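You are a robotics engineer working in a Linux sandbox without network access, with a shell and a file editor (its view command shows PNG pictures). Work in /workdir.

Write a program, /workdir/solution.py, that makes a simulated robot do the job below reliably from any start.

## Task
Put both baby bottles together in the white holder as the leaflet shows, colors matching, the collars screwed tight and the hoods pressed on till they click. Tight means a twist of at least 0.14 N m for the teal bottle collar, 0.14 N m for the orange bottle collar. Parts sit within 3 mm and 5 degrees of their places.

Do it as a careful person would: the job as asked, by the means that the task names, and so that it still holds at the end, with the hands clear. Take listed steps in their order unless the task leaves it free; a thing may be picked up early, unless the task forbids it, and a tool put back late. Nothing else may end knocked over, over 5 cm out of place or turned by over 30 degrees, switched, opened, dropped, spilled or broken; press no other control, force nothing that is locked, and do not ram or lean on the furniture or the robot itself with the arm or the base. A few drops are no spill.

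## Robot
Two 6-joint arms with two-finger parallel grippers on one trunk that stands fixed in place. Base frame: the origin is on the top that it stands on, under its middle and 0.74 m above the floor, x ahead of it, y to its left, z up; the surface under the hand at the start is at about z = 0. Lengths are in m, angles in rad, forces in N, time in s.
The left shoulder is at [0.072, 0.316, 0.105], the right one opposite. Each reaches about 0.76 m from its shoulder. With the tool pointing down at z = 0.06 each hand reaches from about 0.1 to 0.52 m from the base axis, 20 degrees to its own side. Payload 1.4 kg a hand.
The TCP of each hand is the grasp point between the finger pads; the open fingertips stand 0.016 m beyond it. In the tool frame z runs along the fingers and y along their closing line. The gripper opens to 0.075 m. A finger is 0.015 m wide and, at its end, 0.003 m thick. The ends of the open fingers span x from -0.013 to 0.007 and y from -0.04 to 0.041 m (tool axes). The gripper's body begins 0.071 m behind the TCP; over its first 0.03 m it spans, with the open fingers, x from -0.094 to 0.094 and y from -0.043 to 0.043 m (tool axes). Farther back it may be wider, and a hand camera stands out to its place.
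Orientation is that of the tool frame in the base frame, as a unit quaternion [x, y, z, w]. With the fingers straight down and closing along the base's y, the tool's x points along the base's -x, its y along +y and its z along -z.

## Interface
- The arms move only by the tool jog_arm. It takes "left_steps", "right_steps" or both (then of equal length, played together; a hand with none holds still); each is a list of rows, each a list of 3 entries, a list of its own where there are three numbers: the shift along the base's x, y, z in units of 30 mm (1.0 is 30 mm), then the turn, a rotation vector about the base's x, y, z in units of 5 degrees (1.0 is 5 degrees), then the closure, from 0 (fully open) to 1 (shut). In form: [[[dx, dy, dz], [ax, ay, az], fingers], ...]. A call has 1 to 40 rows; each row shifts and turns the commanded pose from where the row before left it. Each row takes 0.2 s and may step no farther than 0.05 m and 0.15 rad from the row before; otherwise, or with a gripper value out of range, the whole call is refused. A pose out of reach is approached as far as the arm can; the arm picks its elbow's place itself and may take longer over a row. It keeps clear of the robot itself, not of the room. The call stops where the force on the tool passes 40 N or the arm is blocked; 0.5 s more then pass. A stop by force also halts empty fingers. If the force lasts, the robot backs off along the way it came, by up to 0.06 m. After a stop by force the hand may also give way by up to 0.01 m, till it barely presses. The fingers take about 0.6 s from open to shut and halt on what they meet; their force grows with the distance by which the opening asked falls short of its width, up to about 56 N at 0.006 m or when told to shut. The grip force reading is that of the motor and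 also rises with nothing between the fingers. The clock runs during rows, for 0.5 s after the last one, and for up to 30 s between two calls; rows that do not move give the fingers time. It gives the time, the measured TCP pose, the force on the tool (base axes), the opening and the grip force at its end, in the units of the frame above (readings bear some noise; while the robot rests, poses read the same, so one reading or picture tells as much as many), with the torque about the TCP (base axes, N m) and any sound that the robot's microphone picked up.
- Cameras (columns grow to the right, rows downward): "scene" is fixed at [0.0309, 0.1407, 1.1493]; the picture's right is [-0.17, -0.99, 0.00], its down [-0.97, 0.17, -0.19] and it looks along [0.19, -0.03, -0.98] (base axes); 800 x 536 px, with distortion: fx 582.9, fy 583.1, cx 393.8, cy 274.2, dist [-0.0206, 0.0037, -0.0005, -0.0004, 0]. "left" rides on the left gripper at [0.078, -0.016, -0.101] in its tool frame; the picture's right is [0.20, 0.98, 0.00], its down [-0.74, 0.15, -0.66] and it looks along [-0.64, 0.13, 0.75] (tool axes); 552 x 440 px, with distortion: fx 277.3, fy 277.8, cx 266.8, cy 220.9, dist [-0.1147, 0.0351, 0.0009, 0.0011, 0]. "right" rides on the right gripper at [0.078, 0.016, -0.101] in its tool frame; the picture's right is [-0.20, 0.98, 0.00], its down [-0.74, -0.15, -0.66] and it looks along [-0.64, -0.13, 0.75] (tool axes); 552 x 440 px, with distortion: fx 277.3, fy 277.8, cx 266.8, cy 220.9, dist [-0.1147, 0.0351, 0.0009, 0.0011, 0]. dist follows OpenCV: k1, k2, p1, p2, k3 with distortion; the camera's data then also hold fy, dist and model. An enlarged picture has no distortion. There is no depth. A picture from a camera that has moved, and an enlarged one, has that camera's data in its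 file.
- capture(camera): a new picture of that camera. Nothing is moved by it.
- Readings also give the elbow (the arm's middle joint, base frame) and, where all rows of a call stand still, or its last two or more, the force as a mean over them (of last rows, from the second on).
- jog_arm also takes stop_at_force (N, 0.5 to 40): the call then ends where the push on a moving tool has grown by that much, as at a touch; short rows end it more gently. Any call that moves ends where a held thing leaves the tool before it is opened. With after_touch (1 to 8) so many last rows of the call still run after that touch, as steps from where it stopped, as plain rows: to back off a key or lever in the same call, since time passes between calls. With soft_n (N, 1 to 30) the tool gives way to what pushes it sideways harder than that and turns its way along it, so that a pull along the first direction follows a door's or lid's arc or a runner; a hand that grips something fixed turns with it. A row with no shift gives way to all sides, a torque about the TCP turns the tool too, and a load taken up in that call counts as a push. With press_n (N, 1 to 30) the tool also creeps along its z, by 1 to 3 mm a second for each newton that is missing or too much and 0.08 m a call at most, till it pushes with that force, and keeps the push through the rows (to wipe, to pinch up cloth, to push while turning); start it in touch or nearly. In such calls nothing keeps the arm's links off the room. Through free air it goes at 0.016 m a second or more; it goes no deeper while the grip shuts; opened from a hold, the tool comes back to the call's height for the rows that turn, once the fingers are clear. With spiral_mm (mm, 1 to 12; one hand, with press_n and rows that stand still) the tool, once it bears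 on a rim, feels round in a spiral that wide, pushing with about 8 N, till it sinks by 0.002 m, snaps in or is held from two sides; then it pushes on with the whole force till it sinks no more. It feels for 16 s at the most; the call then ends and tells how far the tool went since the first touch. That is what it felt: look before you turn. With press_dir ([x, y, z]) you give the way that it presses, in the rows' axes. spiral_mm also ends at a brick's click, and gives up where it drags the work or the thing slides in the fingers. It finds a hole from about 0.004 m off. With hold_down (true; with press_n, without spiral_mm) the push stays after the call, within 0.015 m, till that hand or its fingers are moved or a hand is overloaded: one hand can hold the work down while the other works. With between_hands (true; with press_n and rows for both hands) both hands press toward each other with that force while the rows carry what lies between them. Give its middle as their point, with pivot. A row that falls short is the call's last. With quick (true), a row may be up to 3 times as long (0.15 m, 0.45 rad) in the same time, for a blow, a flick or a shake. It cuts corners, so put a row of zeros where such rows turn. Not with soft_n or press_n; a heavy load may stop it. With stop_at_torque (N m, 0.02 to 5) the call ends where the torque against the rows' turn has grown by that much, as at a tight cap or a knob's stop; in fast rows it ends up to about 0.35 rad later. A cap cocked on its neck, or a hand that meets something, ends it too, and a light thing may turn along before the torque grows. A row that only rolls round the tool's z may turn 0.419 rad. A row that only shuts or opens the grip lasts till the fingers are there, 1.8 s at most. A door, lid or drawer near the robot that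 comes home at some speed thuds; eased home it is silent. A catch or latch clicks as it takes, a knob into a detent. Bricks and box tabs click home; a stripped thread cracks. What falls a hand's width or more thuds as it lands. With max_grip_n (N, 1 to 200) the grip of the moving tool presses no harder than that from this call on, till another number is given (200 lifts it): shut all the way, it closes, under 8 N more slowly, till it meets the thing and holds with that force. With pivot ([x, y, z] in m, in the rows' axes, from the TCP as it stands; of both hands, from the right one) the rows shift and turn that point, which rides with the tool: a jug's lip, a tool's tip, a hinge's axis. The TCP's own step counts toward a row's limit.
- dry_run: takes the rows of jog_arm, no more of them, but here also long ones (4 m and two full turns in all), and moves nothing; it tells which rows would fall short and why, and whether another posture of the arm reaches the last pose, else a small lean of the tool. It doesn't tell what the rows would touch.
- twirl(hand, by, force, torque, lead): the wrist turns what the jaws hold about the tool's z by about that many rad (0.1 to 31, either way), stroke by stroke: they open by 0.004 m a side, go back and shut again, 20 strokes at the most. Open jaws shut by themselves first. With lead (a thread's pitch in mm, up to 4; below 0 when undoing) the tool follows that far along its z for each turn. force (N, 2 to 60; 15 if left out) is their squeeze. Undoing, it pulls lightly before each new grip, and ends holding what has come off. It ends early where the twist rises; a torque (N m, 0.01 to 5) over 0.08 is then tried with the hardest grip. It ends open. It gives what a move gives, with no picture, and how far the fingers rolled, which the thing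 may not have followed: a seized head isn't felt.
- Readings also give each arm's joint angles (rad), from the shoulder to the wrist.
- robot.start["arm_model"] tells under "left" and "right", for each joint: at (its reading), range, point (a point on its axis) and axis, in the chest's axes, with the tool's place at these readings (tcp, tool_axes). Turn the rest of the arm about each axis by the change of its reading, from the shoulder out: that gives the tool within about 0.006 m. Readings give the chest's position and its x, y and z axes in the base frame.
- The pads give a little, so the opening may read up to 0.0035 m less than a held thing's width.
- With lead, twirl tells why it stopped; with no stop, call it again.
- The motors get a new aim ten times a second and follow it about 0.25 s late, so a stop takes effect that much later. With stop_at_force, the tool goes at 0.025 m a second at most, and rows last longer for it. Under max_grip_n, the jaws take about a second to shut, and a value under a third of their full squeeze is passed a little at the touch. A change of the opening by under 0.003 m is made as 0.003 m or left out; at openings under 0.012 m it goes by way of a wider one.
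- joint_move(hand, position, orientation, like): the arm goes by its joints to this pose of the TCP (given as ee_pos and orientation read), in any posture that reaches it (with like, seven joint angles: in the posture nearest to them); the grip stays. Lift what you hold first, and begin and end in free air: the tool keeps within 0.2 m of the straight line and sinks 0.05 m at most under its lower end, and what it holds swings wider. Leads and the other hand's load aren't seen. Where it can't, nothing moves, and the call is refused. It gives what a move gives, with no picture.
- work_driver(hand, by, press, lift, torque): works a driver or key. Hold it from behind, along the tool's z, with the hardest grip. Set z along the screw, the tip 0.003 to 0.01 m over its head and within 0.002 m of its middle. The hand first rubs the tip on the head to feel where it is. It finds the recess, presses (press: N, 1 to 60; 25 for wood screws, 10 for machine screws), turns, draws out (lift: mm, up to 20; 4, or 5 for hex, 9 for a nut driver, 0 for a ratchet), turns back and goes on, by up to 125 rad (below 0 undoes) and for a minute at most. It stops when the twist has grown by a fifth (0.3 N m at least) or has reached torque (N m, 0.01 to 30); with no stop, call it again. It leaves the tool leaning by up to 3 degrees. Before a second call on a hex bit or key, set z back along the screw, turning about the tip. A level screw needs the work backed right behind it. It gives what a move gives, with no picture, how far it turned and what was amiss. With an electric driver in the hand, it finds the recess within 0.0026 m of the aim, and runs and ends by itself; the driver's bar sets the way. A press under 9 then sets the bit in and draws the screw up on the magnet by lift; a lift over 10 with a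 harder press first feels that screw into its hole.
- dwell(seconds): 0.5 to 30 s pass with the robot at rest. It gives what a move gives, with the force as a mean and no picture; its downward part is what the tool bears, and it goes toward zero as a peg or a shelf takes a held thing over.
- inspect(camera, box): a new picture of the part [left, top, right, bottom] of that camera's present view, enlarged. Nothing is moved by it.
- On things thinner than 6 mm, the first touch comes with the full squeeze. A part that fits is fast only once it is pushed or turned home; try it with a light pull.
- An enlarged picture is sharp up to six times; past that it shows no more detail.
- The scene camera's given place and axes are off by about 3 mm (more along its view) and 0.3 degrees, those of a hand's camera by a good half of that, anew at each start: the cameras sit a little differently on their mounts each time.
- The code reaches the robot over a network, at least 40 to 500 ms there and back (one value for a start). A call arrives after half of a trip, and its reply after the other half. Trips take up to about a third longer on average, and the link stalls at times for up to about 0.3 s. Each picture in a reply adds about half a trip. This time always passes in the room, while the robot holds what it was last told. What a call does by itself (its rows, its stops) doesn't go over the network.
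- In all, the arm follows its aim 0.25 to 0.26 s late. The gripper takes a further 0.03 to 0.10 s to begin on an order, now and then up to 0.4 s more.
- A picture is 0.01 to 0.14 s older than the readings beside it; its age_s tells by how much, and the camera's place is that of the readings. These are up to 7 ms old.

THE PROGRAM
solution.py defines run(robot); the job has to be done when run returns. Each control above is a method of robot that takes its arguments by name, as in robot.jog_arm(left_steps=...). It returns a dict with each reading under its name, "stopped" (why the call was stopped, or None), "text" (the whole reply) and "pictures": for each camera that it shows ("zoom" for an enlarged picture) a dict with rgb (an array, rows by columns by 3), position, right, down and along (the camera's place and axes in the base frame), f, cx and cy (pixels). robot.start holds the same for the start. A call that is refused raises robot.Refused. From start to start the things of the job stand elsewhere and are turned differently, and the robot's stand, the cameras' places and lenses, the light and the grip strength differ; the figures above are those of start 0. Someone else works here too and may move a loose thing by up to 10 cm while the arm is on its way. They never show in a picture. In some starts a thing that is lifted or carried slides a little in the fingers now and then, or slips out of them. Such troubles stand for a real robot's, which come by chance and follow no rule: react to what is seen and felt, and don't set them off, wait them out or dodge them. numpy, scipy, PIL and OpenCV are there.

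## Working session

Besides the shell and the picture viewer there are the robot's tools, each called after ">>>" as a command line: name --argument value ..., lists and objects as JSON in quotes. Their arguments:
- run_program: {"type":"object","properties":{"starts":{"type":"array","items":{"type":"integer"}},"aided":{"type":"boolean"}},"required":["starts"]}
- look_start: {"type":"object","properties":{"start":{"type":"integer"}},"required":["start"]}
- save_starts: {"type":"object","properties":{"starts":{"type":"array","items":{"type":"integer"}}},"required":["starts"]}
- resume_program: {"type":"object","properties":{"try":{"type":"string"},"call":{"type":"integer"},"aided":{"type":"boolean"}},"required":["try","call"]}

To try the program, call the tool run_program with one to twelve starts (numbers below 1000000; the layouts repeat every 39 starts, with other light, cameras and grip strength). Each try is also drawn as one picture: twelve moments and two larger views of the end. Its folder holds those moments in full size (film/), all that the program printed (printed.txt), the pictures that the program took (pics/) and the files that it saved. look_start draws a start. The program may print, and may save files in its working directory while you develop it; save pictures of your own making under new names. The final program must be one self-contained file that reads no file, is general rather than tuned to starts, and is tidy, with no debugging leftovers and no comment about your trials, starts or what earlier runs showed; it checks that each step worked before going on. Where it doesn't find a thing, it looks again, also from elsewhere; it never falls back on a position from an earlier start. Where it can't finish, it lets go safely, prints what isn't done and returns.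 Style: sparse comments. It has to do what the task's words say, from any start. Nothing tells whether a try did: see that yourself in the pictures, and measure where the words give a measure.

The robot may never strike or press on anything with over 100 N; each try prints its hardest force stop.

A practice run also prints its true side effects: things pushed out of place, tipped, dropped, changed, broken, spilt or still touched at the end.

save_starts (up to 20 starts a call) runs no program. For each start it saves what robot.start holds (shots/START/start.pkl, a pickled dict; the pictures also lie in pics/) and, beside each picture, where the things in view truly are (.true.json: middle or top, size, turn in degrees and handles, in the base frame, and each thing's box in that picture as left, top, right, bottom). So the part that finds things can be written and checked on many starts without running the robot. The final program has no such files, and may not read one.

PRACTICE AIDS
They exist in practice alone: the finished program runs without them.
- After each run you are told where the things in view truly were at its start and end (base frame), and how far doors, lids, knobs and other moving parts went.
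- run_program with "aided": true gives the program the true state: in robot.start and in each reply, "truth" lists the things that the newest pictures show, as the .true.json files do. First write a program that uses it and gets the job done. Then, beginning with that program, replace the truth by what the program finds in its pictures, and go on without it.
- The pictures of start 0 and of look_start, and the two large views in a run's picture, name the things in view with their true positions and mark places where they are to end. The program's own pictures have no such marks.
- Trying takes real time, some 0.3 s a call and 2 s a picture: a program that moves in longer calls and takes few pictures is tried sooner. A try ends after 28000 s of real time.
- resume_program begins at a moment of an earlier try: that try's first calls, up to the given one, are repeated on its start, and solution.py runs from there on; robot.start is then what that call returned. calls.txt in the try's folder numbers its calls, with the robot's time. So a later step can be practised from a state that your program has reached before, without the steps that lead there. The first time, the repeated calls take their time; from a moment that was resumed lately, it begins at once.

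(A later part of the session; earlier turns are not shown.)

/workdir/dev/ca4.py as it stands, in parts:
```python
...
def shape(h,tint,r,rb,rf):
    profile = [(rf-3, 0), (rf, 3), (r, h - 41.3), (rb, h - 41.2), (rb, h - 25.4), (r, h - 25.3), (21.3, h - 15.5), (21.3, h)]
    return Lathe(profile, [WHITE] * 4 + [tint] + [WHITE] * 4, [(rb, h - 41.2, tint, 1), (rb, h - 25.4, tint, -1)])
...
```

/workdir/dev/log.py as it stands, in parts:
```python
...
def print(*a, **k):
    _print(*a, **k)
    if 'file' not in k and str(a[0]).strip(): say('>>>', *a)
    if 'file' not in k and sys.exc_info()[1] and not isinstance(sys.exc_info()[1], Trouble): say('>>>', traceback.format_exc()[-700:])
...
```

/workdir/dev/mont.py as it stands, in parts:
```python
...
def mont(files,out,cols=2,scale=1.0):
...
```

>>> run_program --starts '[149,150,151,152,153,154,155,156,157,158]'

```text
start 149: the program ran to its end; ended at 1091 s after 648 calls; force stops 0; side effects: none; picture: runs/045_start149/film.png
truly, at the start (base frame, m): bottle holder middle [0.171, 0.029, 0.016], turned -178.0 degrees; tall baby bottle middle [0.287, 0.464, 0.07], turned 136.0 degrees; long vent tube middle [0.349, -0.037, 0.013], turned -6.0 degrees; wide teat middle [0.53, 0.266, 0.019], turned 124.0 degrees; short baby bottle middle [0.324, 0.173, 0.045], turned -111.0 degrees; short vent tube middle [0.355, 0.275, 0.017], turned 140.0 degrees; wide teat middle [0.299, 0.381, 0.019], turned 155.0 degrees; teal bottle collar middle [0.401, -0.343, 0.01], turned 81.0 degrees; teal bottle hood middle [0.075, -0.131, 0.024], turned 75.0 degrees; orange bottle collar middle [0.342, -0.188, 0.01], turned 71.0 degrees; orange bottle hood middle [0.439, -0.046, 0.024], turned 34.0 degrees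; drying stand middle [0.41, 0.235, 0.023], turned -90.0 degrees; pink button rim middle [0.315, -0.54, 0.012], turned -90.0 degrees; blue button rim middle [0.245, -0.54, 0.012], turned -90.0 degrees; orange button rim middle [0.385, -0.61, 0.012], turned -90.0 degrees; leaflet middle [0.604, 0.0, 0.133], turned -90.0 degrees
truly, at the end (base frame, m): bottle holder middle [0.171, 0.029, 0.016], turned -178.0 degrees; tall baby bottle middle [0.222, 0.032, 0.076], turned -23.0 degrees; long vent tube middle [0.222, 0.031, 0.087], turned -67.0 degrees; short baby bottle middle [0.12, 0.029, 0.051], turned 59.0 degrees; short vent tube middle [0.121, 0.029, 0.062], turned -31.0 degrees; teal bottle collar middle [0.222, 0.032, 0.145], turned 86.0 degrees; teal bottle hood middle [0.222, 0.032, 0.17], turned 171.0 degrees; orange bottle collar middle [0.12, 0.029, 0.095], turned -46.0 degrees; orange bottle hood middle [0.12, 0.029, 0.12], turned 54.0 degrees; blue button rim middle [0.245, -0.54, 0.012], turned -90.0 degrees; pink button rim middle [0.315, -0.54, 0.012], turned -90.0 degrees; purple button rim middle [0.245, -0.61, 0.012], turned -90.0 degrees; red button rim middle [0.315, -0.61, 0.012], turned -90.0 degrees; orange button rim middle [0.385, -0.61, 0.012], turned -90.0 degrees; yellow button rim middle [0.245, -0.68, 0.012], turned -90.0 degrees; teal button rim middle [0.315, -0.68, 0.012], turned -90.0 degrees
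Both bottles are together.

start 150: the program ran to its end; ended at 1194 s after 643 calls; force stops 0; side effects: none; picture: runs/045_start150/film.png
truly, at the start (base frame, m): bottle holder middle [0.281, -0.108, 0.016], turned -84.0 degrees; tall baby bottle middle [0.097, -0.017, 0.07], turned 148.0 degrees; long vent tube middle [0.315, 0.06, 0.017], turned 80.0 degrees; wide teat middle [0.339, 0.317, 0.019], turned -58.0 degrees; short baby bottle middle [0.132, 0.088, 0.045], turned 153.0 degrees; short vent tube middle [0.475, 0.295, 0.014], turned -177.0 degrees; wide teat middle [0.393, -0.197, 0.019], turned -100.0 degrees; teal bottle collar middle [0.149, -0.417, 0.01], turned 21.0 degrees; teal bottle hood middle [0.307, -0.374, 0.024], turned 9.0 degrees; orange bottle collar middle [0.196, -0.311, 0.01], turned 152.0 degrees; orange bottle hood middle [0.406, -0.091, 0.024], turned 36.0 degrees; drying stand middle [0.41, 0.135, 0.023], turned -90.0 degrees; leaflet middle [0.57, -0.038, 0.133], turned -87.0 degrees; pink button rim middle [0.315, -0.64, 0.012], turned -90.0 degrees; blue button rim middle [0.245, -0.64, 0.012], turned -90.0 degrees; orange button rim middle [0.385, -0.71, 0.012], turned -90.0 degrees
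truly, at the end (base frame, m): bottle holder middle [0.28, -0.108, 0.016], turned -86.0 degrees; tall baby bottle middle [0.275, -0.057, 0.076], turned -171.0 degrees; long vent tube middle [0.275, -0.056, 0.087], turned -142.0 degrees; short baby bottle middle [0.283, -0.16, 0.051], turned -112.0 degrees; short vent tube middle [0.284, -0.16, 0.062], turned -90.0 degrees; teal bottle collar middle [0.275, -0.057, 0.145], turned -147.0 degrees; teal bottle hood middle [0.275, -0.057, 0.17], turned 20.0 degrees; orange bottle collar middle [0.283, -0.16, 0.095], turned 22.0 degrees; orange bottle hood middle [0.283, -0.16, 0.12], turned -4.0 degrees; orange button rim middle [0.385, -0.71, 0.012], turned -90.0 degrees
Trouble: the orange collar is not where it was
Both bottles are together.

start 151: the program ran to its end; ended at 985 s after 600 calls; force stops 0; side effects: none; picture: runs/045_start151/film.png
truly, at the start (base frame, m): bottle holder middle [0.217, -0.033, 0.016], turned -116.0 degrees; tall baby bottle middle [0.319, 0.146, 0.07], turned 32.0 degrees; long vent tube middle [0.55, 0.258, 0.013], turned 134.0 degrees; wide teat middle [0.43, 0.048, 0.019], turned -13.0 degrees; short baby bottle middle [0.233, 0.204, 0.045], turned -84.0 degrees; short vent tube middle [0.331, 0.358, 0.013], turned -90.0 degrees; wide teat middle [0.082, 0.1, 0.019], turned -99.0 degrees; teal bottle collar middle [0.069, -0.107, 0.01], turned -133.0 degrees; teal bottle hood middle [0.306, -0.232, 0.024], turned 33.0 degrees; orange bottle collar middle [0.28, -0.372, 0.01], turned -30.0 degrees; orange bottle hood middle [0.404, -0.025, 0.024], turned 6.0 degrees; drying stand middle [0.41, 0.235, 0.023], turned -90.0 degrees; leaflet middle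 [0.59, -0.031, 0.133], turned -91.0 degrees; orange button rim middle [0.385, -0.61, 0.012], turned -90.0 degrees; red button rim middle [0.315, -0.61, 0.012], turned -90.0 degrees; purple button rim middle [0.245, -0.61, 0.012], turned -90.0 degrees
truly, at the end (base frame, m): bottle holder middle [0.217, -0.033, 0.016], turned -116.0 degrees; tall baby bottle middle [0.239, 0.012, 0.076], turned -102.0 degrees; long vent tube middle [0.238, 0.012, 0.087], turned -29.0 degrees; short baby bottle middle [0.195, -0.078, 0.051], turned -81.0 degrees; short vent tube middle [0.194, -0.078, 0.062], turned -68.0 degrees; teal bottle collar middle [0.239, 0.012, 0.145], turned 55.0 degrees; teal bottle hood middle [0.239, 0.012, 0.17], turned 23.0 degrees; orange bottle collar middle [0.195, -0.078, 0.095], turned 82.0 degrees; orange bottle hood middle [0.195, -0.078, 0.12], turned -55.0 degrees; blue button rim middle [0.245, -0.54, 0.012], turned -90.0 degrees; pink button rim middle [0.315, -0.54, 0.012], turned -90.0 degrees; purple button rim middle [0.245, -0.61, 0.012], turned -90.0 degrees; red button rim middle [0.315, -0.61, 0.012], turned -90.0 degrees; orange button rim middle [0.385, -0.61, 0.012], turned -90.0 degrees; drying stand middle [0.41, 0.235, 0.023], turned -90.0 degrees
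Both bottles are together.

start 152: the program ran to its end; ended at 2105 s after 1003 calls; force stops 0; side effects: none; picture: runs/045_start152/film.png
truly, at the start (base frame, m): bottle holder middle [0.32, -0.228, 0.016], turned -92.0 degrees; tall baby bottle middle [0.274, 0.103, 0.07], turned 112.0 degrees; long vent tube middle [0.331, 0.252, 0.013], turned 177.0 degrees; wide teat middle [0.317, -0.003, 0.019], turned 92.0 degrees; short baby bottle middle [0.447, -0.155, 0.045], turned -117.0 degrees; short vent tube middle [0.079, -0.106, 0.013], turned 88.0 degrees; wide teat middle [0.431, -0.296, 0.019], turned 101.0 degrees; teal bottle collar middle [0.151, -0.462, 0.01], turned -142.0 degrees; teal bottle hood middle [0.417, -0.457, 0.024], turned 94.0 degrees; orange bottle collar middle [0.264, -0.53, 0.01], turned -41.0 degrees; orange bottle hood middle [0.133, -0.179, 0.024], turned -95.0 degrees; leaflet middle [0.601, -0.162, 0.133], turned -89.0 degrees; drying stand middle [0.41, 0.035, 0.023], turned -90.0 degrees
truly, at the end (base frame, m): bottle holder middle [0.32, -0.228, 0.016], turned -92.0 degrees; tall baby bottle middle [0.323, -0.178, 0.076], turned 44.0 degrees; long vent tube middle [0.322, -0.178, 0.087], turned 3.0 degrees; short baby bottle middle [0.319, -0.281, 0.051], turned 178.0 degrees; short vent tube middle [0.319, -0.282, 0.062], turned 47.0 degrees; teal bottle collar middle [0.323, -0.178, 0.145], turned -32.0 degrees; teal bottle hood middle [0.323, -0.178, 0.17], turned -167.0 degrees; orange bottle collar middle [0.319, -0.281, 0.095], turned -61.0 degrees; orange bottle hood middle [0.319, -0.281, 0.12], turned -95.0 degrees; blue button rim middle [0.245, -0.74, 0.012], turned -90.0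 degrees; pink button rim middle [0.315, -0.74, 0.012], turned -90.0 degrees
Trouble: the orange hood does not sit right
Trouble: the orange hood is not where it was
  return _methods._mean(a, axis=axis, dtype=dtype,
  ret = um.true_divide(
Trouble: the orange hood is not where it was
Trouble: the orange hood is not where it was
Both bottles are together.

start 153: the program ran to its end; ended at 1942 s after 1027 calls; force stops 0; side effects: none; picture: runs/045_start153/film.png
truly, at the start (base frame, m): bottle holder middle [0.332, -0.096, 0.016], turned 16.0 degrees; tall baby bottle middle [0.208, 0.207, 0.07], turned -3.0 degrees; long vent tube middle [0.263, 0.335, 0.013], turned 164.0 degrees; wide teat middle [0.128, -0.075, 0.019], turned 101.0 degrees; short baby bottle middle [0.298, 0.069, 0.045], turned 63.0 degrees; short vent tube middle [0.159, 0.086, 0.013], turned -110.0 degrees; wide teat middle [0.409, 0.067, 0.025], turned -89.0 degrees; teal bottle collar middle [0.189, -0.253, 0.01], turned -82.0 degrees; teal bottle hood middle [0.338, -0.444, 0.024], turned 48.0 degrees; orange bottle collar middle [0.343, -0.278, 0.01], turned -125.0 degrees; orange bottle hood middle [0.439, -0.348, 0.024], turned -52.0 degrees; drying stand middle [0.412, 0.131, 0.023], turned -89.0 degrees; leaflet middle [0.585, -0.072, 0.133], turned -89.0 degrees; pink button rim middle [0.315, -0.64, 0.012], turned -90.0 degrees; blue button rim middle [0.245, -0.64, 0.012], turned -90.0 degrees; orange button rim middle [0.385, -0.71, 0.012], turned -90.0 degrees
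truly, at the end (base frame, m): bottle holder middle [0.332, -0.096, 0.016], turned 16.0 degrees; tall baby bottle middle [0.282, -0.111, 0.076], turned 33.0 degrees; long vent tube middle [0.281, -0.111, 0.087], turned 90.0 degrees; short baby bottle middle [0.381, -0.082, 0.051], turned -171.0 degrees; short vent tube middle [0.381, -0.081, 0.062], turned 169.0 degrees; teal bottle collar middle [0.282, -0.111, 0.145], turned -16.0 degrees; teal bottle hood middle [0.282, -0.111, 0.17], turned 146.0 degrees; orange bottle collar middle [0.381, -0.082, 0.095], turned 92.0 degrees; orange bottle hood middle [0.381, -0.082, 0.12], turned -30.0 degrees; blue button rim middle [0.245, -0.64, 0.012], turned -90.0 degrees; pink button rim middle [0.315, -0.64, 0.012], turned -90.0 degrees; purple button rim middle [0.245, -0.71, 0.012], turned -90.0 degrees; red button rim middle [0.315, -0.71, 0.012], turned -90.0 degrees; orange button rim middle [0.385, -0.71, 0.012], turned -90.0 degrees
  return _methods._mean(a, axis=axis, dtype=dtype,
  ret = um.true_divide(
Trouble: a part has been moved
Trouble: the teat is not where it was
Trouble: the teat is not where it was
Trouble: the teal collar is not where it was
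Both bottles are together.

start 154: the program ran to its end; ended at 981 s after 620 calls; force stops 0; side effects: none; picture: runs/045_start154/film.png
truly, at the start (base frame, m): bottle holder middle [0.283, 0.109, 0.016], turned -86.0 degrees; tall baby bottle middle [0.22, 0.416, 0.07], turned 106.0 degrees; long vent tube middle [0.45, 0.378, 0.016], turned -180.0 degrees; wide teat middle [0.39, 0.131, 0.019], turned -10.0 degrees; short baby bottle middle [0.425, 0.025, 0.045], turned -60.0 degrees; wide teat middle [0.099, 0.147, 0.019], turned -123.0 degrees; teal bottle collar middle [0.185, -0.175, 0.01], turned -6.0 degrees; teal bottle hood middle [0.364, -0.068, 0.024], turned -101.0 degrees; orange bottle collar middle [0.153, 0.016, 0.01], turned -148.0 degrees; orange bottle hood middle [0.415, -0.191, 0.024], turned 74.0 degrees; drying stand middle [0.419, 0.388, 0.023], turned -97.0 degrees; pink button rim middle [0.315, -0.44, 0.012], turned -90.0 degrees; blue button rim middle [0.245, -0.44, 0.012], turned -90.0 degrees; orange button rim middle [0.385, -0.51, 0.012], turned -90.0 degrees; red button rim middle [0.315, -0.51, 0.012], turned -90.0 degrees; leaflet middle [0.601, 0.1, 0.133], turned -90.0 degrees
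truly, at the end (base frame, m): bottle holder middle [0.283, 0.109, 0.016], turned -87.0 degrees; tall baby bottle middle [0.28, 0.163, 0.076], turned 109.0 degrees; long vent tube middle [0.281, 0.163, 0.087], turned 161.0 degrees; short baby bottle middle [0.285, 0.055, 0.051], turned 67.0 degrees; short vent tube middle [0.285, 0.056, 0.062], turned -172.0 degrees; teal bottle collar middle [0.28, 0.163, 0.145], turned -162.0 degrees; teal bottle hood middle [0.28, 0.163, 0.17], turned -132.0 degrees; orange bottle collar middle [0.285, 0.055, 0.095], turned 20.0 degrees; orange bottle hood middle [0.285, 0.055, 0.12], turned 25.0 degrees; blue button rim middle [0.245, -0.44, 0.012], turned -90.0 degrees; purple button rim middle [0.245, -0.51, 0.012], turned -90.0 degrees; pink button rim middle [0.315, -0.44, 0.012], turned -90.0 degrees; red button rim middle [0.315, -0.51, 0.012], turned -90.0 degrees; yellow button rim middle [0.245, -0.58, 0.012], turned -90.0 degrees; teal button rim middle [0.315, -0.58, 0.012], turned -90.0 degrees; orange button rim middle [0.385, -0.51, 0.012], turned -90.0 degrees
Both bottles are together.

start 155: the program ran to its end; ended at 1118 s after 708 calls; force stops 0; side effects: none; picture: runs/045_start155/film.png
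truly, at the start (base frame, m): bottle holder middle [0.285, 0.016, 0.016], turned -89.0 degrees; tall baby bottle middle [0.312, 0.46, 0.07], turned 114.0 degrees; long vent tube middle [0.301, 0.261, 0.013], turned -117.0 degrees; wide teat middle [0.412, 0.025, 0.019], turned 153.0 degrees; short baby bottle middle [0.12, -0.017, 0.045], turned 83.0 degrees; short vent tube middle [0.581, 0.263, 0.013], turned -85.0 degrees; wide teat middle [0.06, 0.157, 0.019], turned 174.0 degrees; teal bottle collar middle [0.269, -0.326, 0.01], turned 18.0 degrees; teal bottle hood middle [0.395, -0.067, 0.024], turned 67.0 degrees; orange bottle collar middle [0.123, 0.066, 0.01], turned -178.0 degrees; orange bottle hood middle [0.225, -0.183, 0.024], turned 157.0 degrees; drying stand middle [0.41, 0.235, 0.023], turned -90.0 degrees; pink button rim middle [0.315, -0.54, 0.012], turned -90.0 degrees; blue button rim middle [0.245, -0.54, 0.012], turned -90.0 degrees; leaflet middle [0.576, -0.03, 0.133], turned -88.0 degrees; orange button rim middle [0.385, -0.61, 0.012], turned -90.0 degrees
truly, at the end (base frame, m): bottle holder middle [0.285, 0.016, 0.016], turned -89.0 degrees; tall baby bottle middle [0.283, 0.067, 0.076], turned 126.0 degrees; long vent tube middle [0.283, 0.067, 0.087], turned 112.0 degrees; wide teat middle [0.285, -0.037, 0.118], turned 130.0 degrees; short baby bottle middle [0.286, -0.037, 0.051], turned -13.0 degrees; short vent tube middle [0.285, -0.037, 0.062], turned 15.0 degrees; teal bottle collar middle [0.283, 0.067, 0.145], turned 110.0 degrees; teal bottle hood middle [0.283, 0.067, 0.17], turned 96.0 degrees; orange bottle collar middle [0.286, -0.037, 0.095], turned 63.0 degrees; orange bottle hood middle [0.286, -0.037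, 0.12], turned -174.0 degrees; blue button rim middle [0.245, -0.54, 0.012], turned -90.0 degrees; pink button rim middle [0.315, -0.54, 0.012], turned -90.0 degrees; purple button rim middle [0.245, -0.61, 0.012], turned -90.0 degrees; red button rim middle [0.315, -0.61, 0.012], turned -90.0 degrees; orange button rim middle [0.385, -0.61, 0.012], turned -90.0 degrees; teal button rim middle [0.315, -0.68, 0.012], turned -90.0 degrees
Trouble: the short vent slipped out
Trouble: the fingers do not get round the teat
Trouble: the orange collar is not where it was
Both bottles are together.

start 156: the program ran to its end; ended at 1053 s after 614 calls; force stops 0; side effects: none; picture: runs/045_start156/film.png
truly, at the start (base frame, m): bottle holder middle [0.385, 0.137, 0.016], turned -107.0 degrees; tall baby bottle middle [0.329, 0.425, 0.07], turned -85.0 degrees; long vent tube middle [0.214, 0.253, 0.013], turned -54.0 degrees; wide teat middle [0.504, 0.487, 0.019], turned 59.0 degrees; short baby bottle middle [0.224, 0.384, 0.045], turned 131.0 degrees; short vent tube middle [0.462, 0.589, 0.017], turned 135.0 degrees; wide teat middle [0.141, 0.14, 0.019], turned -16.0 degrees; teal bottle collar middle [0.219, 0.049, 0.01], turned 161.0 degrees; teal bottle hood middle [0.256, -0.176, 0.024], turned -146.0 degrees; orange bottle collar middle [0.241, -0.085, 0.01], turned -75.0 degrees; orange bottle hood middle [0.434, -0.045, 0.024], turned 85.0 degrees; pink button rim middle [0.315, -0.34, 0.012], turned -90.0 degrees; orange button rim middle [0.385, -0.41, 0.012], turned -90.0 degrees; red button rim middle [0.315, -0.41, 0.012], turned -90.0 degrees; green button rim middle [0.385, -0.48, 0.012], turned -90.0 degrees;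 purple button rim middle [0.245, -0.41, 0.012], turned -90.0 degrees
truly, at the end (base frame, m): bottle holder middle [0.386, 0.137, 0.016], turned -107.0 degrees; tall baby bottle middle [0.401, 0.188, 0.076], turned 127.0 degrees; long vent tube middle [0.401, 0.187, 0.087], turned -31.0 degrees; short baby bottle middle [0.369, 0.088, 0.051], turned -151.0 degrees; teal bottle collar middle [0.401, 0.188, 0.145], turned 179.0 degrees; teal bottle hood middle [0.401, 0.188, 0.17], turned -44.0 degrees; orange bottle collar middle [0.369, 0.088, 0.095], turned 93.0 degrees; orange bottle hood middle [0.369, 0.088, 0.12], turned 41.0 degrees; purple button rim middle [0.245, -0.41, 0.012], turned -90.0 degrees; teal button rim middle [0.315, -0.48, 0.012], turned -90.0 degrees; red button rim middle [0.315, -0.41, 0.012], turned -90.0 degrees; blue button rim middle [0.245, -0.34, 0.012], turned -90.0 degrees; pink button rim middle [0.315, -0.34, 0.012], turned -90.0 degrees; green button rim middle [0.385, -0.48, 0.012], turned -90.0 degrees; orange button rim middle [0.385, -0.41, 0.012], turned -90.0 degrees; drying stand middle [0.41, 0.435, 0.023], turned -90.0 degrees
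Both bottles are together.

start 157: the program ran to its end; ended at 913 s after 580 calls; force stops 0; side effects: none; picture: runs/045_start157/film.png
truly, at the start (base frame, m): bottle holder middle [0.199, -0.144, 0.016], turned -103.0 degrees; tall baby bottle middle [0.227, 0.041, 0.07], turned 128.0 degrees; long vent tube middle [0.354, -0.06, 0.013], turned 106.0 degrees; wide teat middle [0.386, 0.183, 0.025], turned 120.0 degrees; short baby bottle middle [0.297, 0.201, 0.045], turned -23.0 degrees; short vent tube middle [0.209, 0.163, 0.013], turned -25.0 degrees; wide teat middle [0.141, 0.125, 0.019], turned 95.0 degrees; teal bottle collar middle [0.294, -0.494, 0.01], turned -135.0 degrees; teal bottle hood middle [0.184, -0.371, 0.024], turned 152.0 degrees; orange bottle collar middle [0.381, -0.261, 0.01], turned -153.0 degrees; orange bottle hood middle [0.28, -0.377, 0.024], turned -157.0 degrees; drying stand middle [0.415, 0.171, 0.023], turned -95.0 degrees; leaflet middle [0.596, -0.065, 0.133], turned -89.0 degrees; pink button rim middle [0.315, -0.64, 0.012], turned -90.0 degrees; blue button rim middle [0.245, -0.64, 0.012], turned -90.0 degrees; orange button rim middle [0.385, -0.71, 0.012], turned -90.0 degrees
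truly, at the end (base frame, m): bottle holder middle [0.2, -0.144, 0.016], turned -103.0 degrees; tall baby bottle middle [0.212, -0.092, 0.076], turned -117.0 degrees; long vent tube middle [0.211, -0.091, 0.087], turned 146.0 degrees; short baby bottle middle [0.189, -0.195, 0.051], turned 169.0 degrees; short vent tube middle [0.189, -0.195, 0.062], turned 7.0 degrees; teal bottle collar middle [0.212, -0.092, 0.145], turned 11.0 degrees; teal bottle hood middle [0.212, -0.092, 0.17], turned 175.0 degrees; orange bottle collar middle [0.189, -0.195, 0.095], turned 90.0 degrees; orange bottle hood middle [0.189, -0.195, 0.12], turned 174.0 degrees; blue button rim middle [0.245, -0.64, 0.012], turned -90.0 degrees; pink button rim middle [0.315, -0.64, 0.012], turned -90.0 degrees
Both bottles are together.

start 158: the program ran to its end; ended at 973 s after 593 calls; force stops 0; side effects: none; picture: runs/045_start158/film.png
truly, at the start (base frame, m): bottle holder middle [0.247, -0.168, 0.016], turned 1.0 degrees; tall baby bottle middle [0.108, 0.093, 0.07], turned 174.0 degrees; long vent tube middle [0.33, 0.301, 0.013], turned -40.0 degrees; wide teat middle [0.41, 0.179, 0.025], turned -176.0 degrees; short baby bottle middle [0.308, -0.006, 0.045], turned 77.0 degrees; short vent tube middle [0.33, 0.123, 0.013], turned -84.0 degrees; wide teat middle [0.415, -0.216, 0.019], turned -143.0 degrees; teal bottle collar middle [0.393, -0.052, 0.01], turned 173.0 degrees; teal bottle hood middle [0.22, -0.045, 0.024], turned 56.0 degrees; orange bottle collar middle [0.316, -0.305, 0.01], turned 79.0 degrees; orange bottle hood middle [0.268, -0.454, 0.024], turned 9.0 degrees; drying stand middle [0.434, 0.16, 0.023], turned -99.0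 degrees; leaflet middle [0.604, -0.1, 0.133], turned -90.0 degrees; pink button rim middle [0.315, -0.64, 0.012], turned -90.0 degrees; blue button rim middle [0.245, -0.64, 0.012], turned -90.0 degrees
truly, at the end (base frame, m): bottle holder middle [0.246, -0.168, 0.016], turned 1.0 degrees; tall baby bottle middle [0.192, -0.168, 0.076], turned 11.0 degrees; long vent tube middle [0.192, -0.168, 0.087], turned -133.0 degrees; short baby bottle middle [0.297, -0.168, 0.051], turned -68.0 degrees; teal bottle collar middle [0.192, -0.168, 0.145], turned 102.0 degrees; teal bottle hood middle [0.192, -0.168, 0.17], turned 105.0 degrees; orange bottle collar middle [0.297, -0.168, 0.095], turned -66.0 degrees; orange bottle hood middle [0.297, -0.168, 0.12], turned 139.0 degrees; blue button rim middle [0.245, -0.64, 0.012], turned -90.0 degrees; pink button rim middle [0.315, -0.64, 0.012], turned -90.0 degrees; purple button rim middle [0.245, -0.71, 0.012], turned -90.0 degrees; red button rim middle [0.315, -0.71, 0.012], turned -90.0 degrees; orange button rim middle [0.385, -0.71, 0.012], turned -90.0 degrees
Both bottles are together.
```

```bash
cd /workdir; ls runs/045_start152 runs/045_start152/film; ls runs/045_start152/pics | wc -l; head -5 runs/045_start152/calls.txt | cut -c1-300; cat pv; grep -n "mean(\|median(" solution.py | cut -c1-190
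```

```text
runs/045_start152:
calls.txt
film
film.png
pics
printed.txt
solution.py

runs/045_start152/film:
00_0s.png
01_45s.png
02_138s.png
03_224s.png
04_435s.png
05_665s.png
06_922s.png
07_1126s.png
08_1435s.png
09_1613s.png
10_1912s.png
11_2105s.png
502
1 0.9 s jog_arm
2 2.0 s jog_arm
3 5.5 s jog_arm
4 8.9 s jog_arm
5 13.2 s jog_arm
#!/usr/bin/env python
# ./pv RUN cols width first last  -> /tmp/m.png of the program's own pictures
import sys, glob, os, cv2, numpy as np
sys.path.insert(0, 'dev'); from mont import mont
run, cols, w, a, b = sys.argv[1], *map(int, sys.argv[2:6])
ims = []
for f in sorted(glob.glob(f'runs/{run}/pics/*.png')):
    n = int(os.path.basename(f).split('_')[0])
    if a <= n <= b:
        im = cv2.imread(f); k = w / max(im.shape[:2]); im = cv2.resize(im, None, fx=k, fy=k, interpolation=cv2.INTER_AREA)
        cv2.putText(im, str(n), (3, 14), 0, 0.5, (0, 255, 255), 1); ims.append(im)
mont(ims, '/tmp/m.png', cols)
154:        return np.exp(np.median(red - green))
342:        score = view.edginess(P, n, E[:, 9].astype(int), blur).mean(1) - 0.002 * np.sum(Z ** 2, 1)
368:        return E[good], good.mean()
920:        self.E = np.vstack([line_edge(a, b, unit((a + b) / 2 - C.mean(0)), tint, int(np.linalg.norm(b - a) / 0.006)) for a, b in sides])
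940:    brown = np.median(sample(cold, table[view.inside(table)][None]))
971:        table = wood = np.median(small[middle][sure[middle]], 0)
1037:        return uv, n, E[:, 9].astype(int), weight, self.T[2, 3] - C[:, 2].mean()
1081:        middle = carry(rest, shape.edges(9 * UP)[:, :3]).mean(0)
1296:        view.white = np.median(self.whites[camera]) if self.whites[camera] else None
1381:        found = np.vstack([self.glances(arm, points.mean(0), near, far) for _ in range(5)])
1384:        clear = [i for i in clear if self.hidden(arm.side, eyes[i], target, Q[i])(points).mean() < 0.3]
1653:        unseen = 1 - sample(self.table.known.astype(np.float32), around).mean(1)
2131:                stack.running = min(np.median(twists), 0.15)
```

View /workdir/runs/045_start152/film.png

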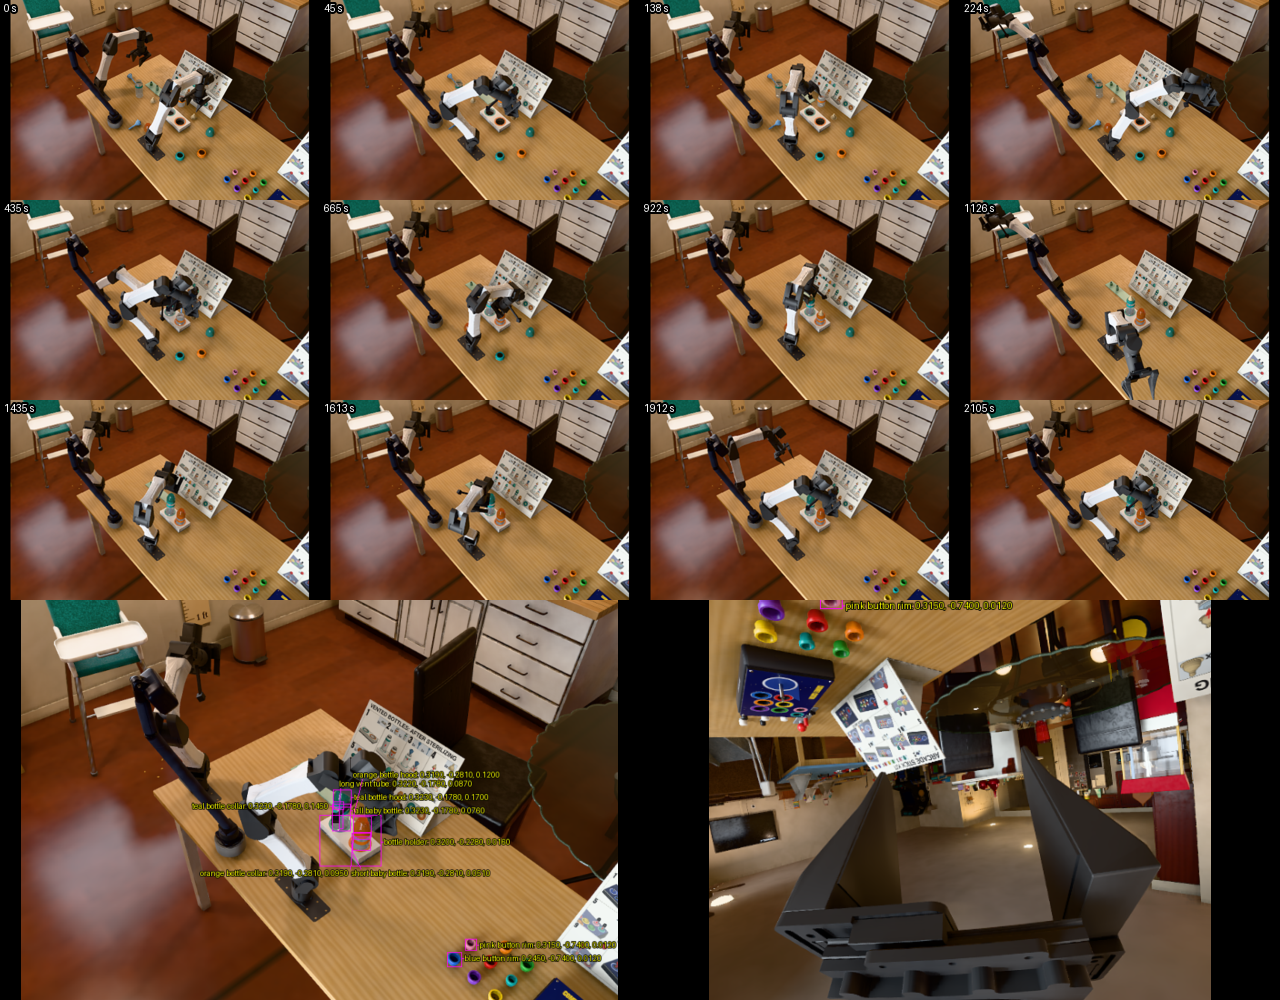

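```bash
cd /workdir && python - <<'E'
import sys,glob,cv2
sys.path.insert(0,'dev'); from mont import mont
ims=[]
for s in range(149,159):
    f=sorted(glob.glob(f'runs/045_start{s}/film/*.png'))[-1]
    im=cv2.imread(f); print(f, im.shape)
    k=480/im.shape[1]; im=cv2.resize(im,None,fx=k,fy=k,interpolation=cv2.INTER_AREA)
    cv2.putText(im,str(s),(3,16),0,0.6,(0,255,255),2); ims.append(im)
mont(ims,'/tmp/m.png',4)
E
tail -25 runs/045_start152/calls.txt
```

```text
runs/045_start149/film/11_1091s.png (400, 640, 3)
runs/045_start150/film/11_1194s.png (400, 640, 3)
runs/045_start151/film/11_985s.png (400, 640, 3)
runs/045_start152/film/11_2105s.png (400, 640, 3)
runs/045_start153/film/11_1942s.png (400, 640, 3)
runs/045_start154/film/11_981s.png (400, 640, 3)
runs/045_start155/film/11_1118s.png (400, 640, 3)
runs/045_start156/film/11_1053s.png (400, 640, 3)
runs/045_start157/film/11_913s.png (400, 640, 3)
runs/045_start158/film/11_973s.png (400, 640, 3)
979 2069.6 s jog_arm
980 2071.0 s dwell
981 2071.4 s inspect
982 2072.8 s jog_arm
983 2076.8 s jog_arm
984 2078.2 s dwell
985 2078.6 s inspect
986 2080.8 s jog_arm
987 2081.8 s jog_arm
988 2082.9 s jog_arm
989 2083.9 s jog_arm
990 2085.6 s jog_arm
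991 2086.6 s jog_arm
992 2087.7 s jog_arm
993 2088.7 s jog_arm
994 2089.7 s jog_arm
995 2090.9 s jog_arm
996 2091.9 s jog_arm
997 2092.9 s jog_arm
998 2094.6 s jog_arm
999 2095.8 s jog_arm
1000 2097.7 s jog_arm
1001 2098.7 s jog_arm
1002 2099.7 s jog_arm
1003 2104.8 s jog_arm
```

View /tmp/m.png

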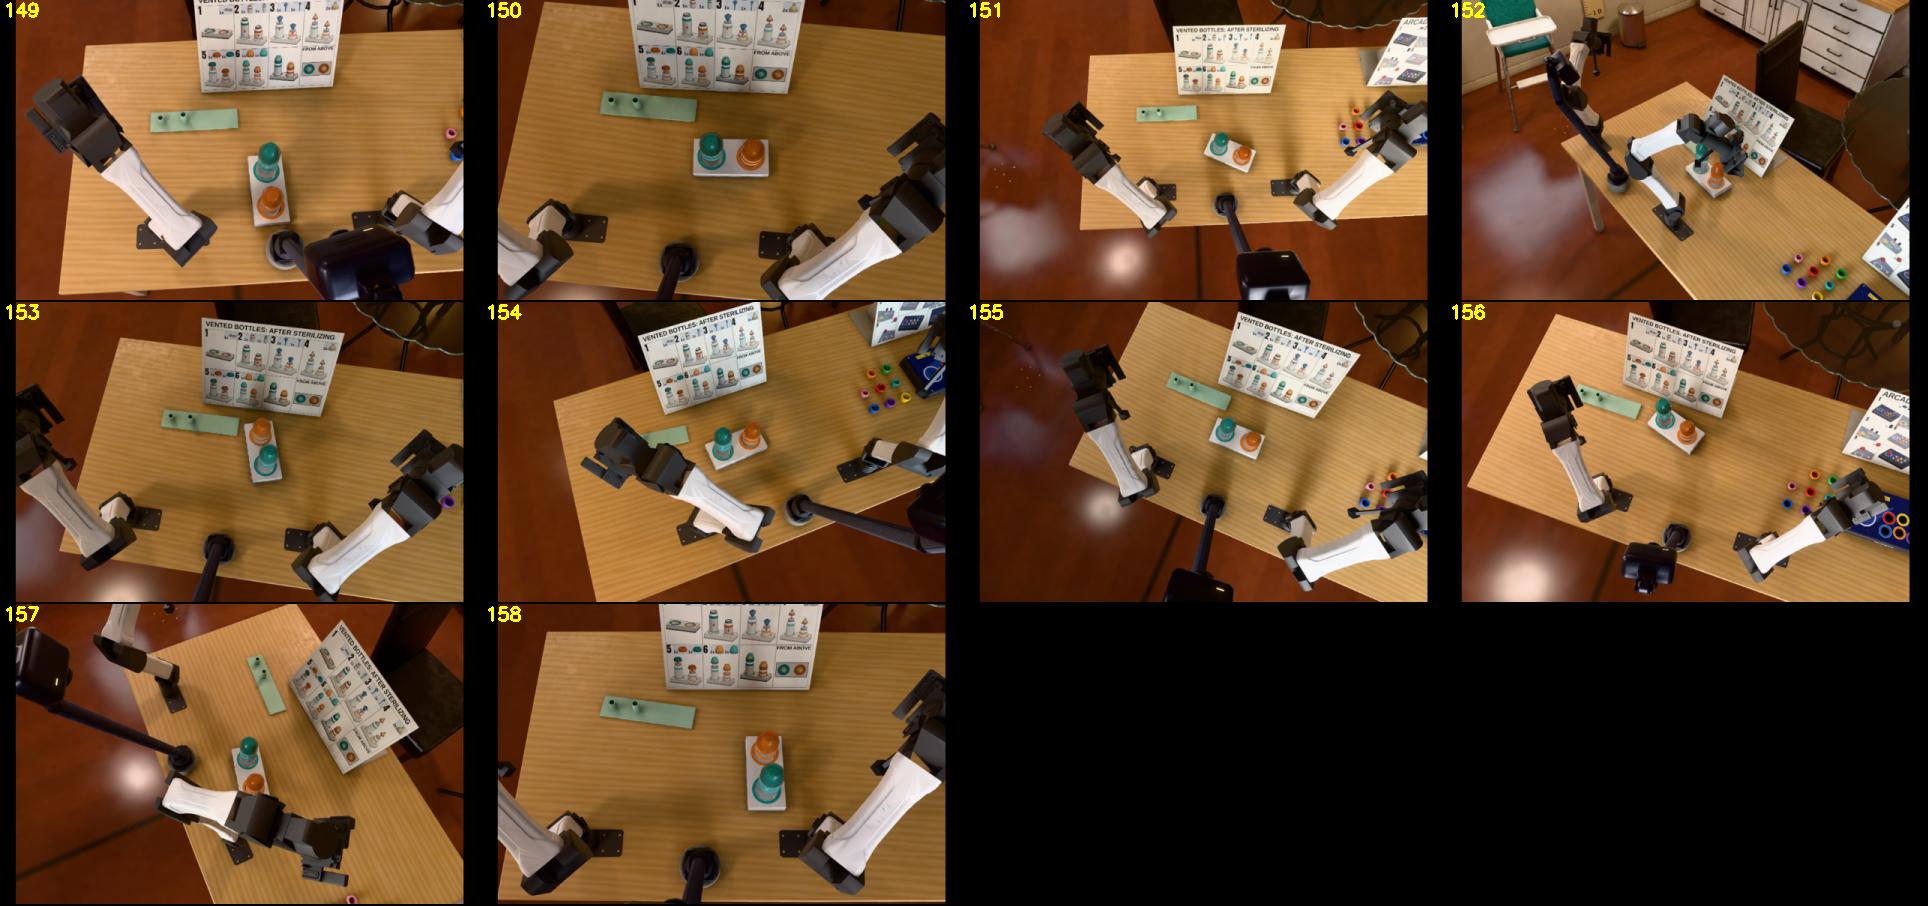

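```bash
cd /workdir && awk '$2>860 && $2<1130' runs/045_start152/calls.txt | grep -v "jog_arm\|dwell" | tr '\n' ';' | cut -c1-1500; echo; ls runs/045_start152/pics | head -5; ls runs/045_start152/pics/*.png | sed 's/.*\///' | tr '\n' ' ' | cut -c1-6000
```

```text
444 862.0 s inspect;448 867.2 s inspect;452 872.8 s inspect;504 1026.7 s inspect;508 1033.4 s inspect;509 1034.1 s inspect;521 1050.5 s inspect;524 1058.6 s inspect;528 1064.1 s inspect;535 1071.6 s inspect;539 1077.0 s inspect;542 1085.5 s inspect;547 1095.8 s inspect;548 1096.4 s inspect;552 1102.6 s inspect;557 1109.4 s inspect;558 1110.0 s inspect;564 1124.0 s inspect;565 1124.7 s inspect;566 1125.2 s inspect;567 1125.7 s inspect;568 1126.3 s capture;

000_left.json
000_left.png
000_right.json
000_right.png
000_scene.json
000_left.png 000_right.png 000_scene.png 011_zoom.png 012_zoom.png 013_zoom.png 014_zoom.png 015_scene.png 016_zoom.png 025_zoom.png 031_zoom.png 035_zoom.png 039_zoom.png 043_zoom.png 047_zoom.png 051_zoom.png 057_zoom.png 061_zoom.png 065_zoom.png 069_zoom.png 073_zoom.png 077_zoom.png 082_zoom.png 088_zoom.png 089_zoom.png 090_zoom.png 091_zoom.png 092_scene.png 098_zoom.png 099_zoom.png 1001_zoom.png 1002_zoom.png 1005_zoom.png 1009_zoom.png 100_zoom.png 1012_zoom.png 1013_zoom.png 101_zoom.png 1024_zoom.png 1027_zoom.png 102_scene.png 1031_zoom.png 1038_zoom.png 1042_zoom.png 1046_zoom.png 107_zoom.png 108_zoom.png 109_zoom.png 110_zoom.png 111_scene.png 117_zoom.png 123_zoom.png 124_zoom.png 135_zoom.png 139_zoom.png 140_zoom.png 144_zoom.png 145_zoom.png 153_zoom.png 157_zoom.png 163_zoom.png 164_zoom.png 173_zoom.png 177_zoom.png 178_zoom.png 182_zoom.png 183_zoom.png 191_zoom.png 192_zoom.png 200_zoom.png 204_zoom.png 210_zoom.png 211_zoom.png 221_zoom.png 225_zoom.png 226_left.png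 227_zoom.png 232_zoom.png 238_zoom.png 242_zoom.png 246_zoom.png 247_zoom.png 260_zoom.png 264_zoom.png 265_left.png 266_zoom.png 270_zoom.png 276_zoom.png 280_zoom.png 284_zoom.png 289_zoom.png 290_zoom.png 305_zoom.png 308_zoom.png 312_zoom.png 318_zoom.png 322_zoom.png 326_zoom.png 327_zoom.png 338_zoom.png 341_zoom.png 345_zoom.png 350_zoom.png 354_zoom.png 359_zoom.png 360_zoom.png 371_zoom.png 374_zoom.png 378_zoom.png 385_zoom.png 389_zoom.png 393_zoom.png 464_zoom.png 469_zoom.png 470_zoom.png 480_zoom.png 483_zoom.png 487_zoom.png 492_zoom.png 496_zoom.png 501_zoom.png 555_zoom.png 560_zoom.png 561_zoom.png 573_zoom.png 576_zoom.png 580_zoom.png 587_zoom.png 591_zoom.png 595_zoom.png 600_zoom.png 601_zoom.png 605_zoom.png 610_zoom.png 611_zoom.png 617_zoom.png 618_zoom.png 619_zoom.png 620_zoom.png 621_scene.png 626_zoom.png 627_zoom.png 628_zoom.png 629_zoom.png 630_scene.png 635_zoom.png 636_zoom.png 637_zoom.png 638_zoom.png 639_scene.png 645_zoom.png 646_zoom.png 650_zoom.png 654_zoom.png 659_zoom.png 664_zoom.png 667_zoom.png 670_zoom.png 674_zoom.png 678_zoom.png 682_zoom.png 687_zoom.png 691_zoom.png 695_zoom.png 699_zoom.png 703_zoom.png 707_zoom.png 711_zoom.png 717_zoom.png 720_zoom.png 724_zoom.png 725_zoom.png 738_zoom.png 741_zoom.png 745_zoom.png 751_zoom.png 755_zoom.png 760_zoom.png 777_zoom.png 783_zoom.png 788_zoom.png 789_zoom.png 790_zoom.png 791_zoom.png 792_scene.png 797_zoom.png 798_zoom.png 799_zoom.png 800_zoom.png 801_scene.png 806_zoom.png 807_zoom.png 808_zoom.png 809_zoom.png 810_scene.png 816_zoom.png 820_zoom.png 824_zoom.png 828_zoom.png 829_zoom.png 833_zoom.png 838_zoom.png 841_zoom.png 845_zoom.png 849_zoom.png 853_zoom.png 857_zoom.png 860_zoom.png 863_zoom.png 867_zoom.png 871_zoom.png 875_zoom.png 878_zoom.png 882_zoom.png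 885_zoom.png 888_zoom.png 893_zoom.png 899_zoom.png 904_zoom.png 905_zoom.png 906_zoom.png 907_zoom.png 908_scene.png 913_zoom.png 914_zoom.png 915_zoom.png 916_zoom.png 917_scene.png 922_zoom.png 923_zoom.png 924_zoom.png 925_zoom.png 926_scene.png 932_zoom.png 936_zoom.png 939_zoom.png 943_zoom.png 947_zoom.png 950_zoom.png 954_zoom.png 958_zoom.png 963_zoom.png 967_zoom.png 971_zoom.png 975_zoom.png 979_zoom.png 983_zoom.png 987_zoom.png 991_zoom.png 994_zoom.png 997_zoom.png 
```

```bash
cd /workdir && ./pv 045_start152 6 300 587 660
```

```text
(no output)
```

View /tmp/m.png

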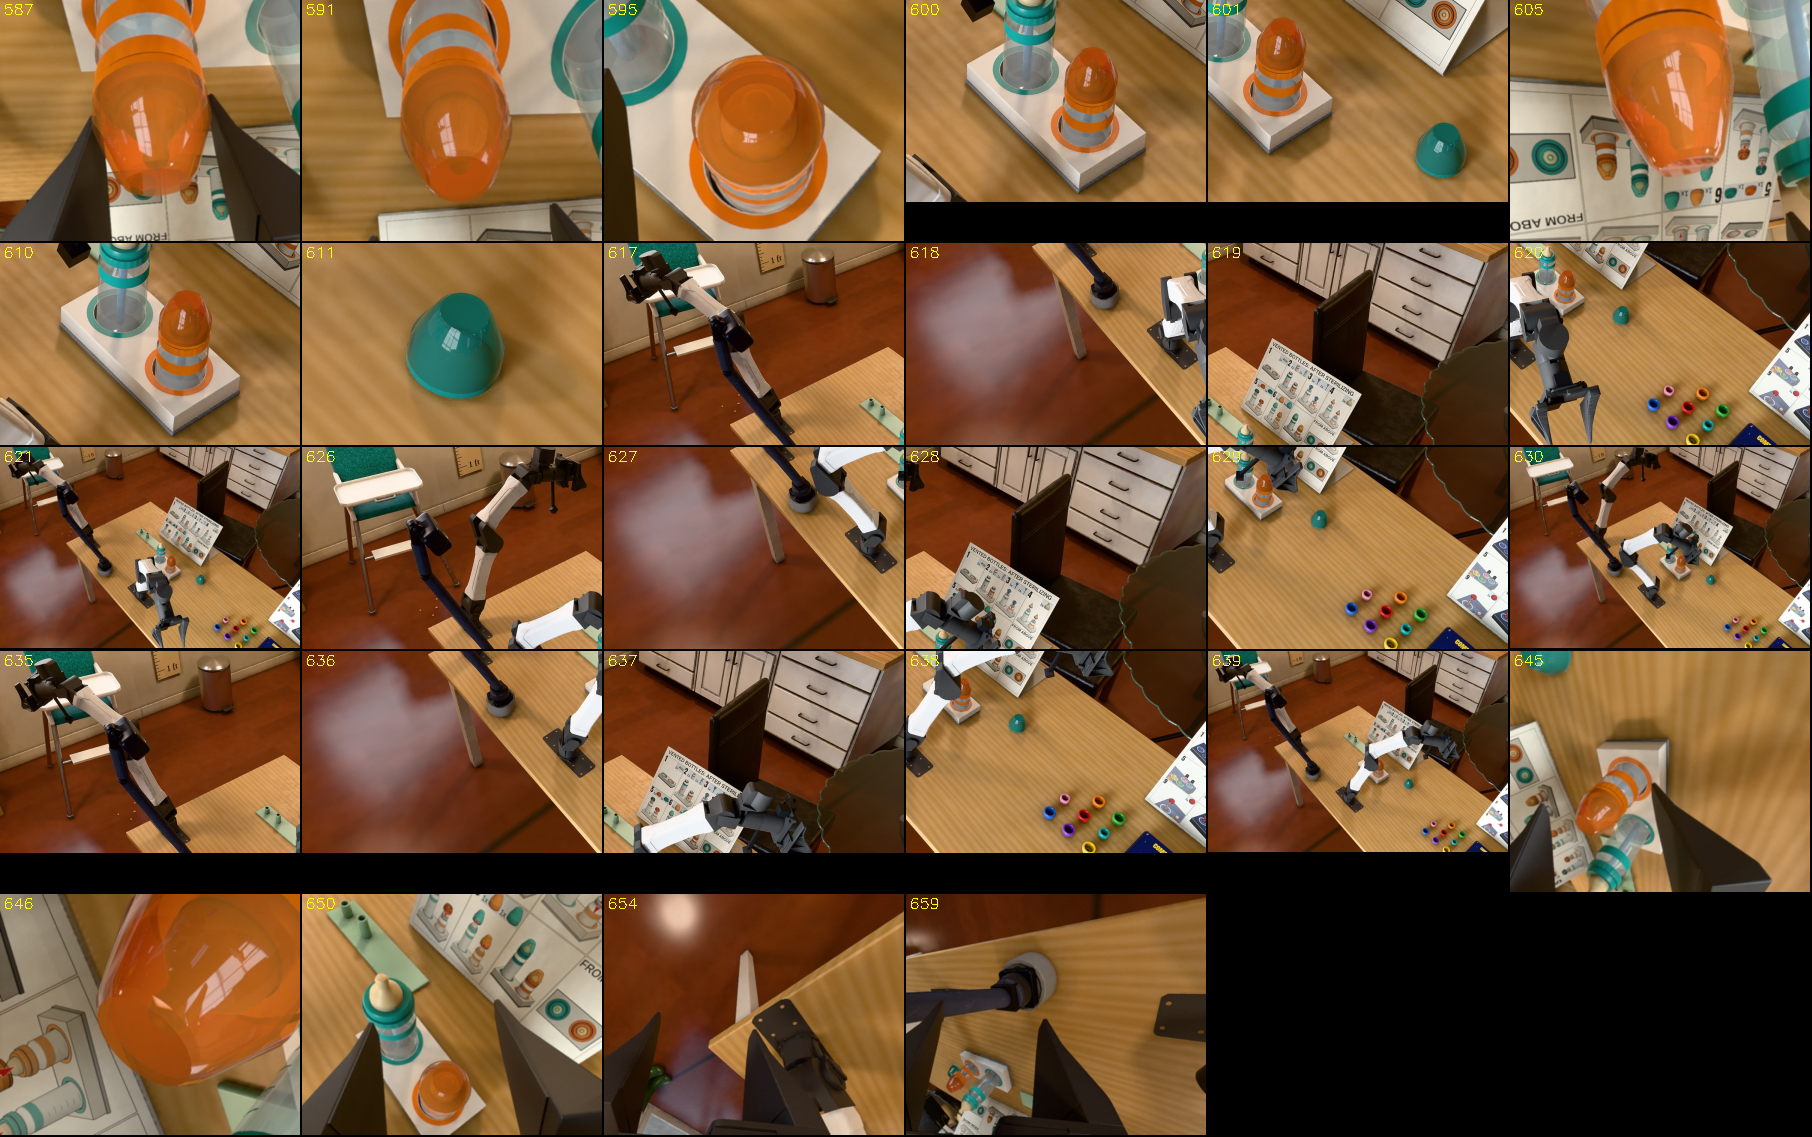

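```bash
cd /workdir && ./pv 045_start152 10 190 660 1050
```

```text
(no output)
```

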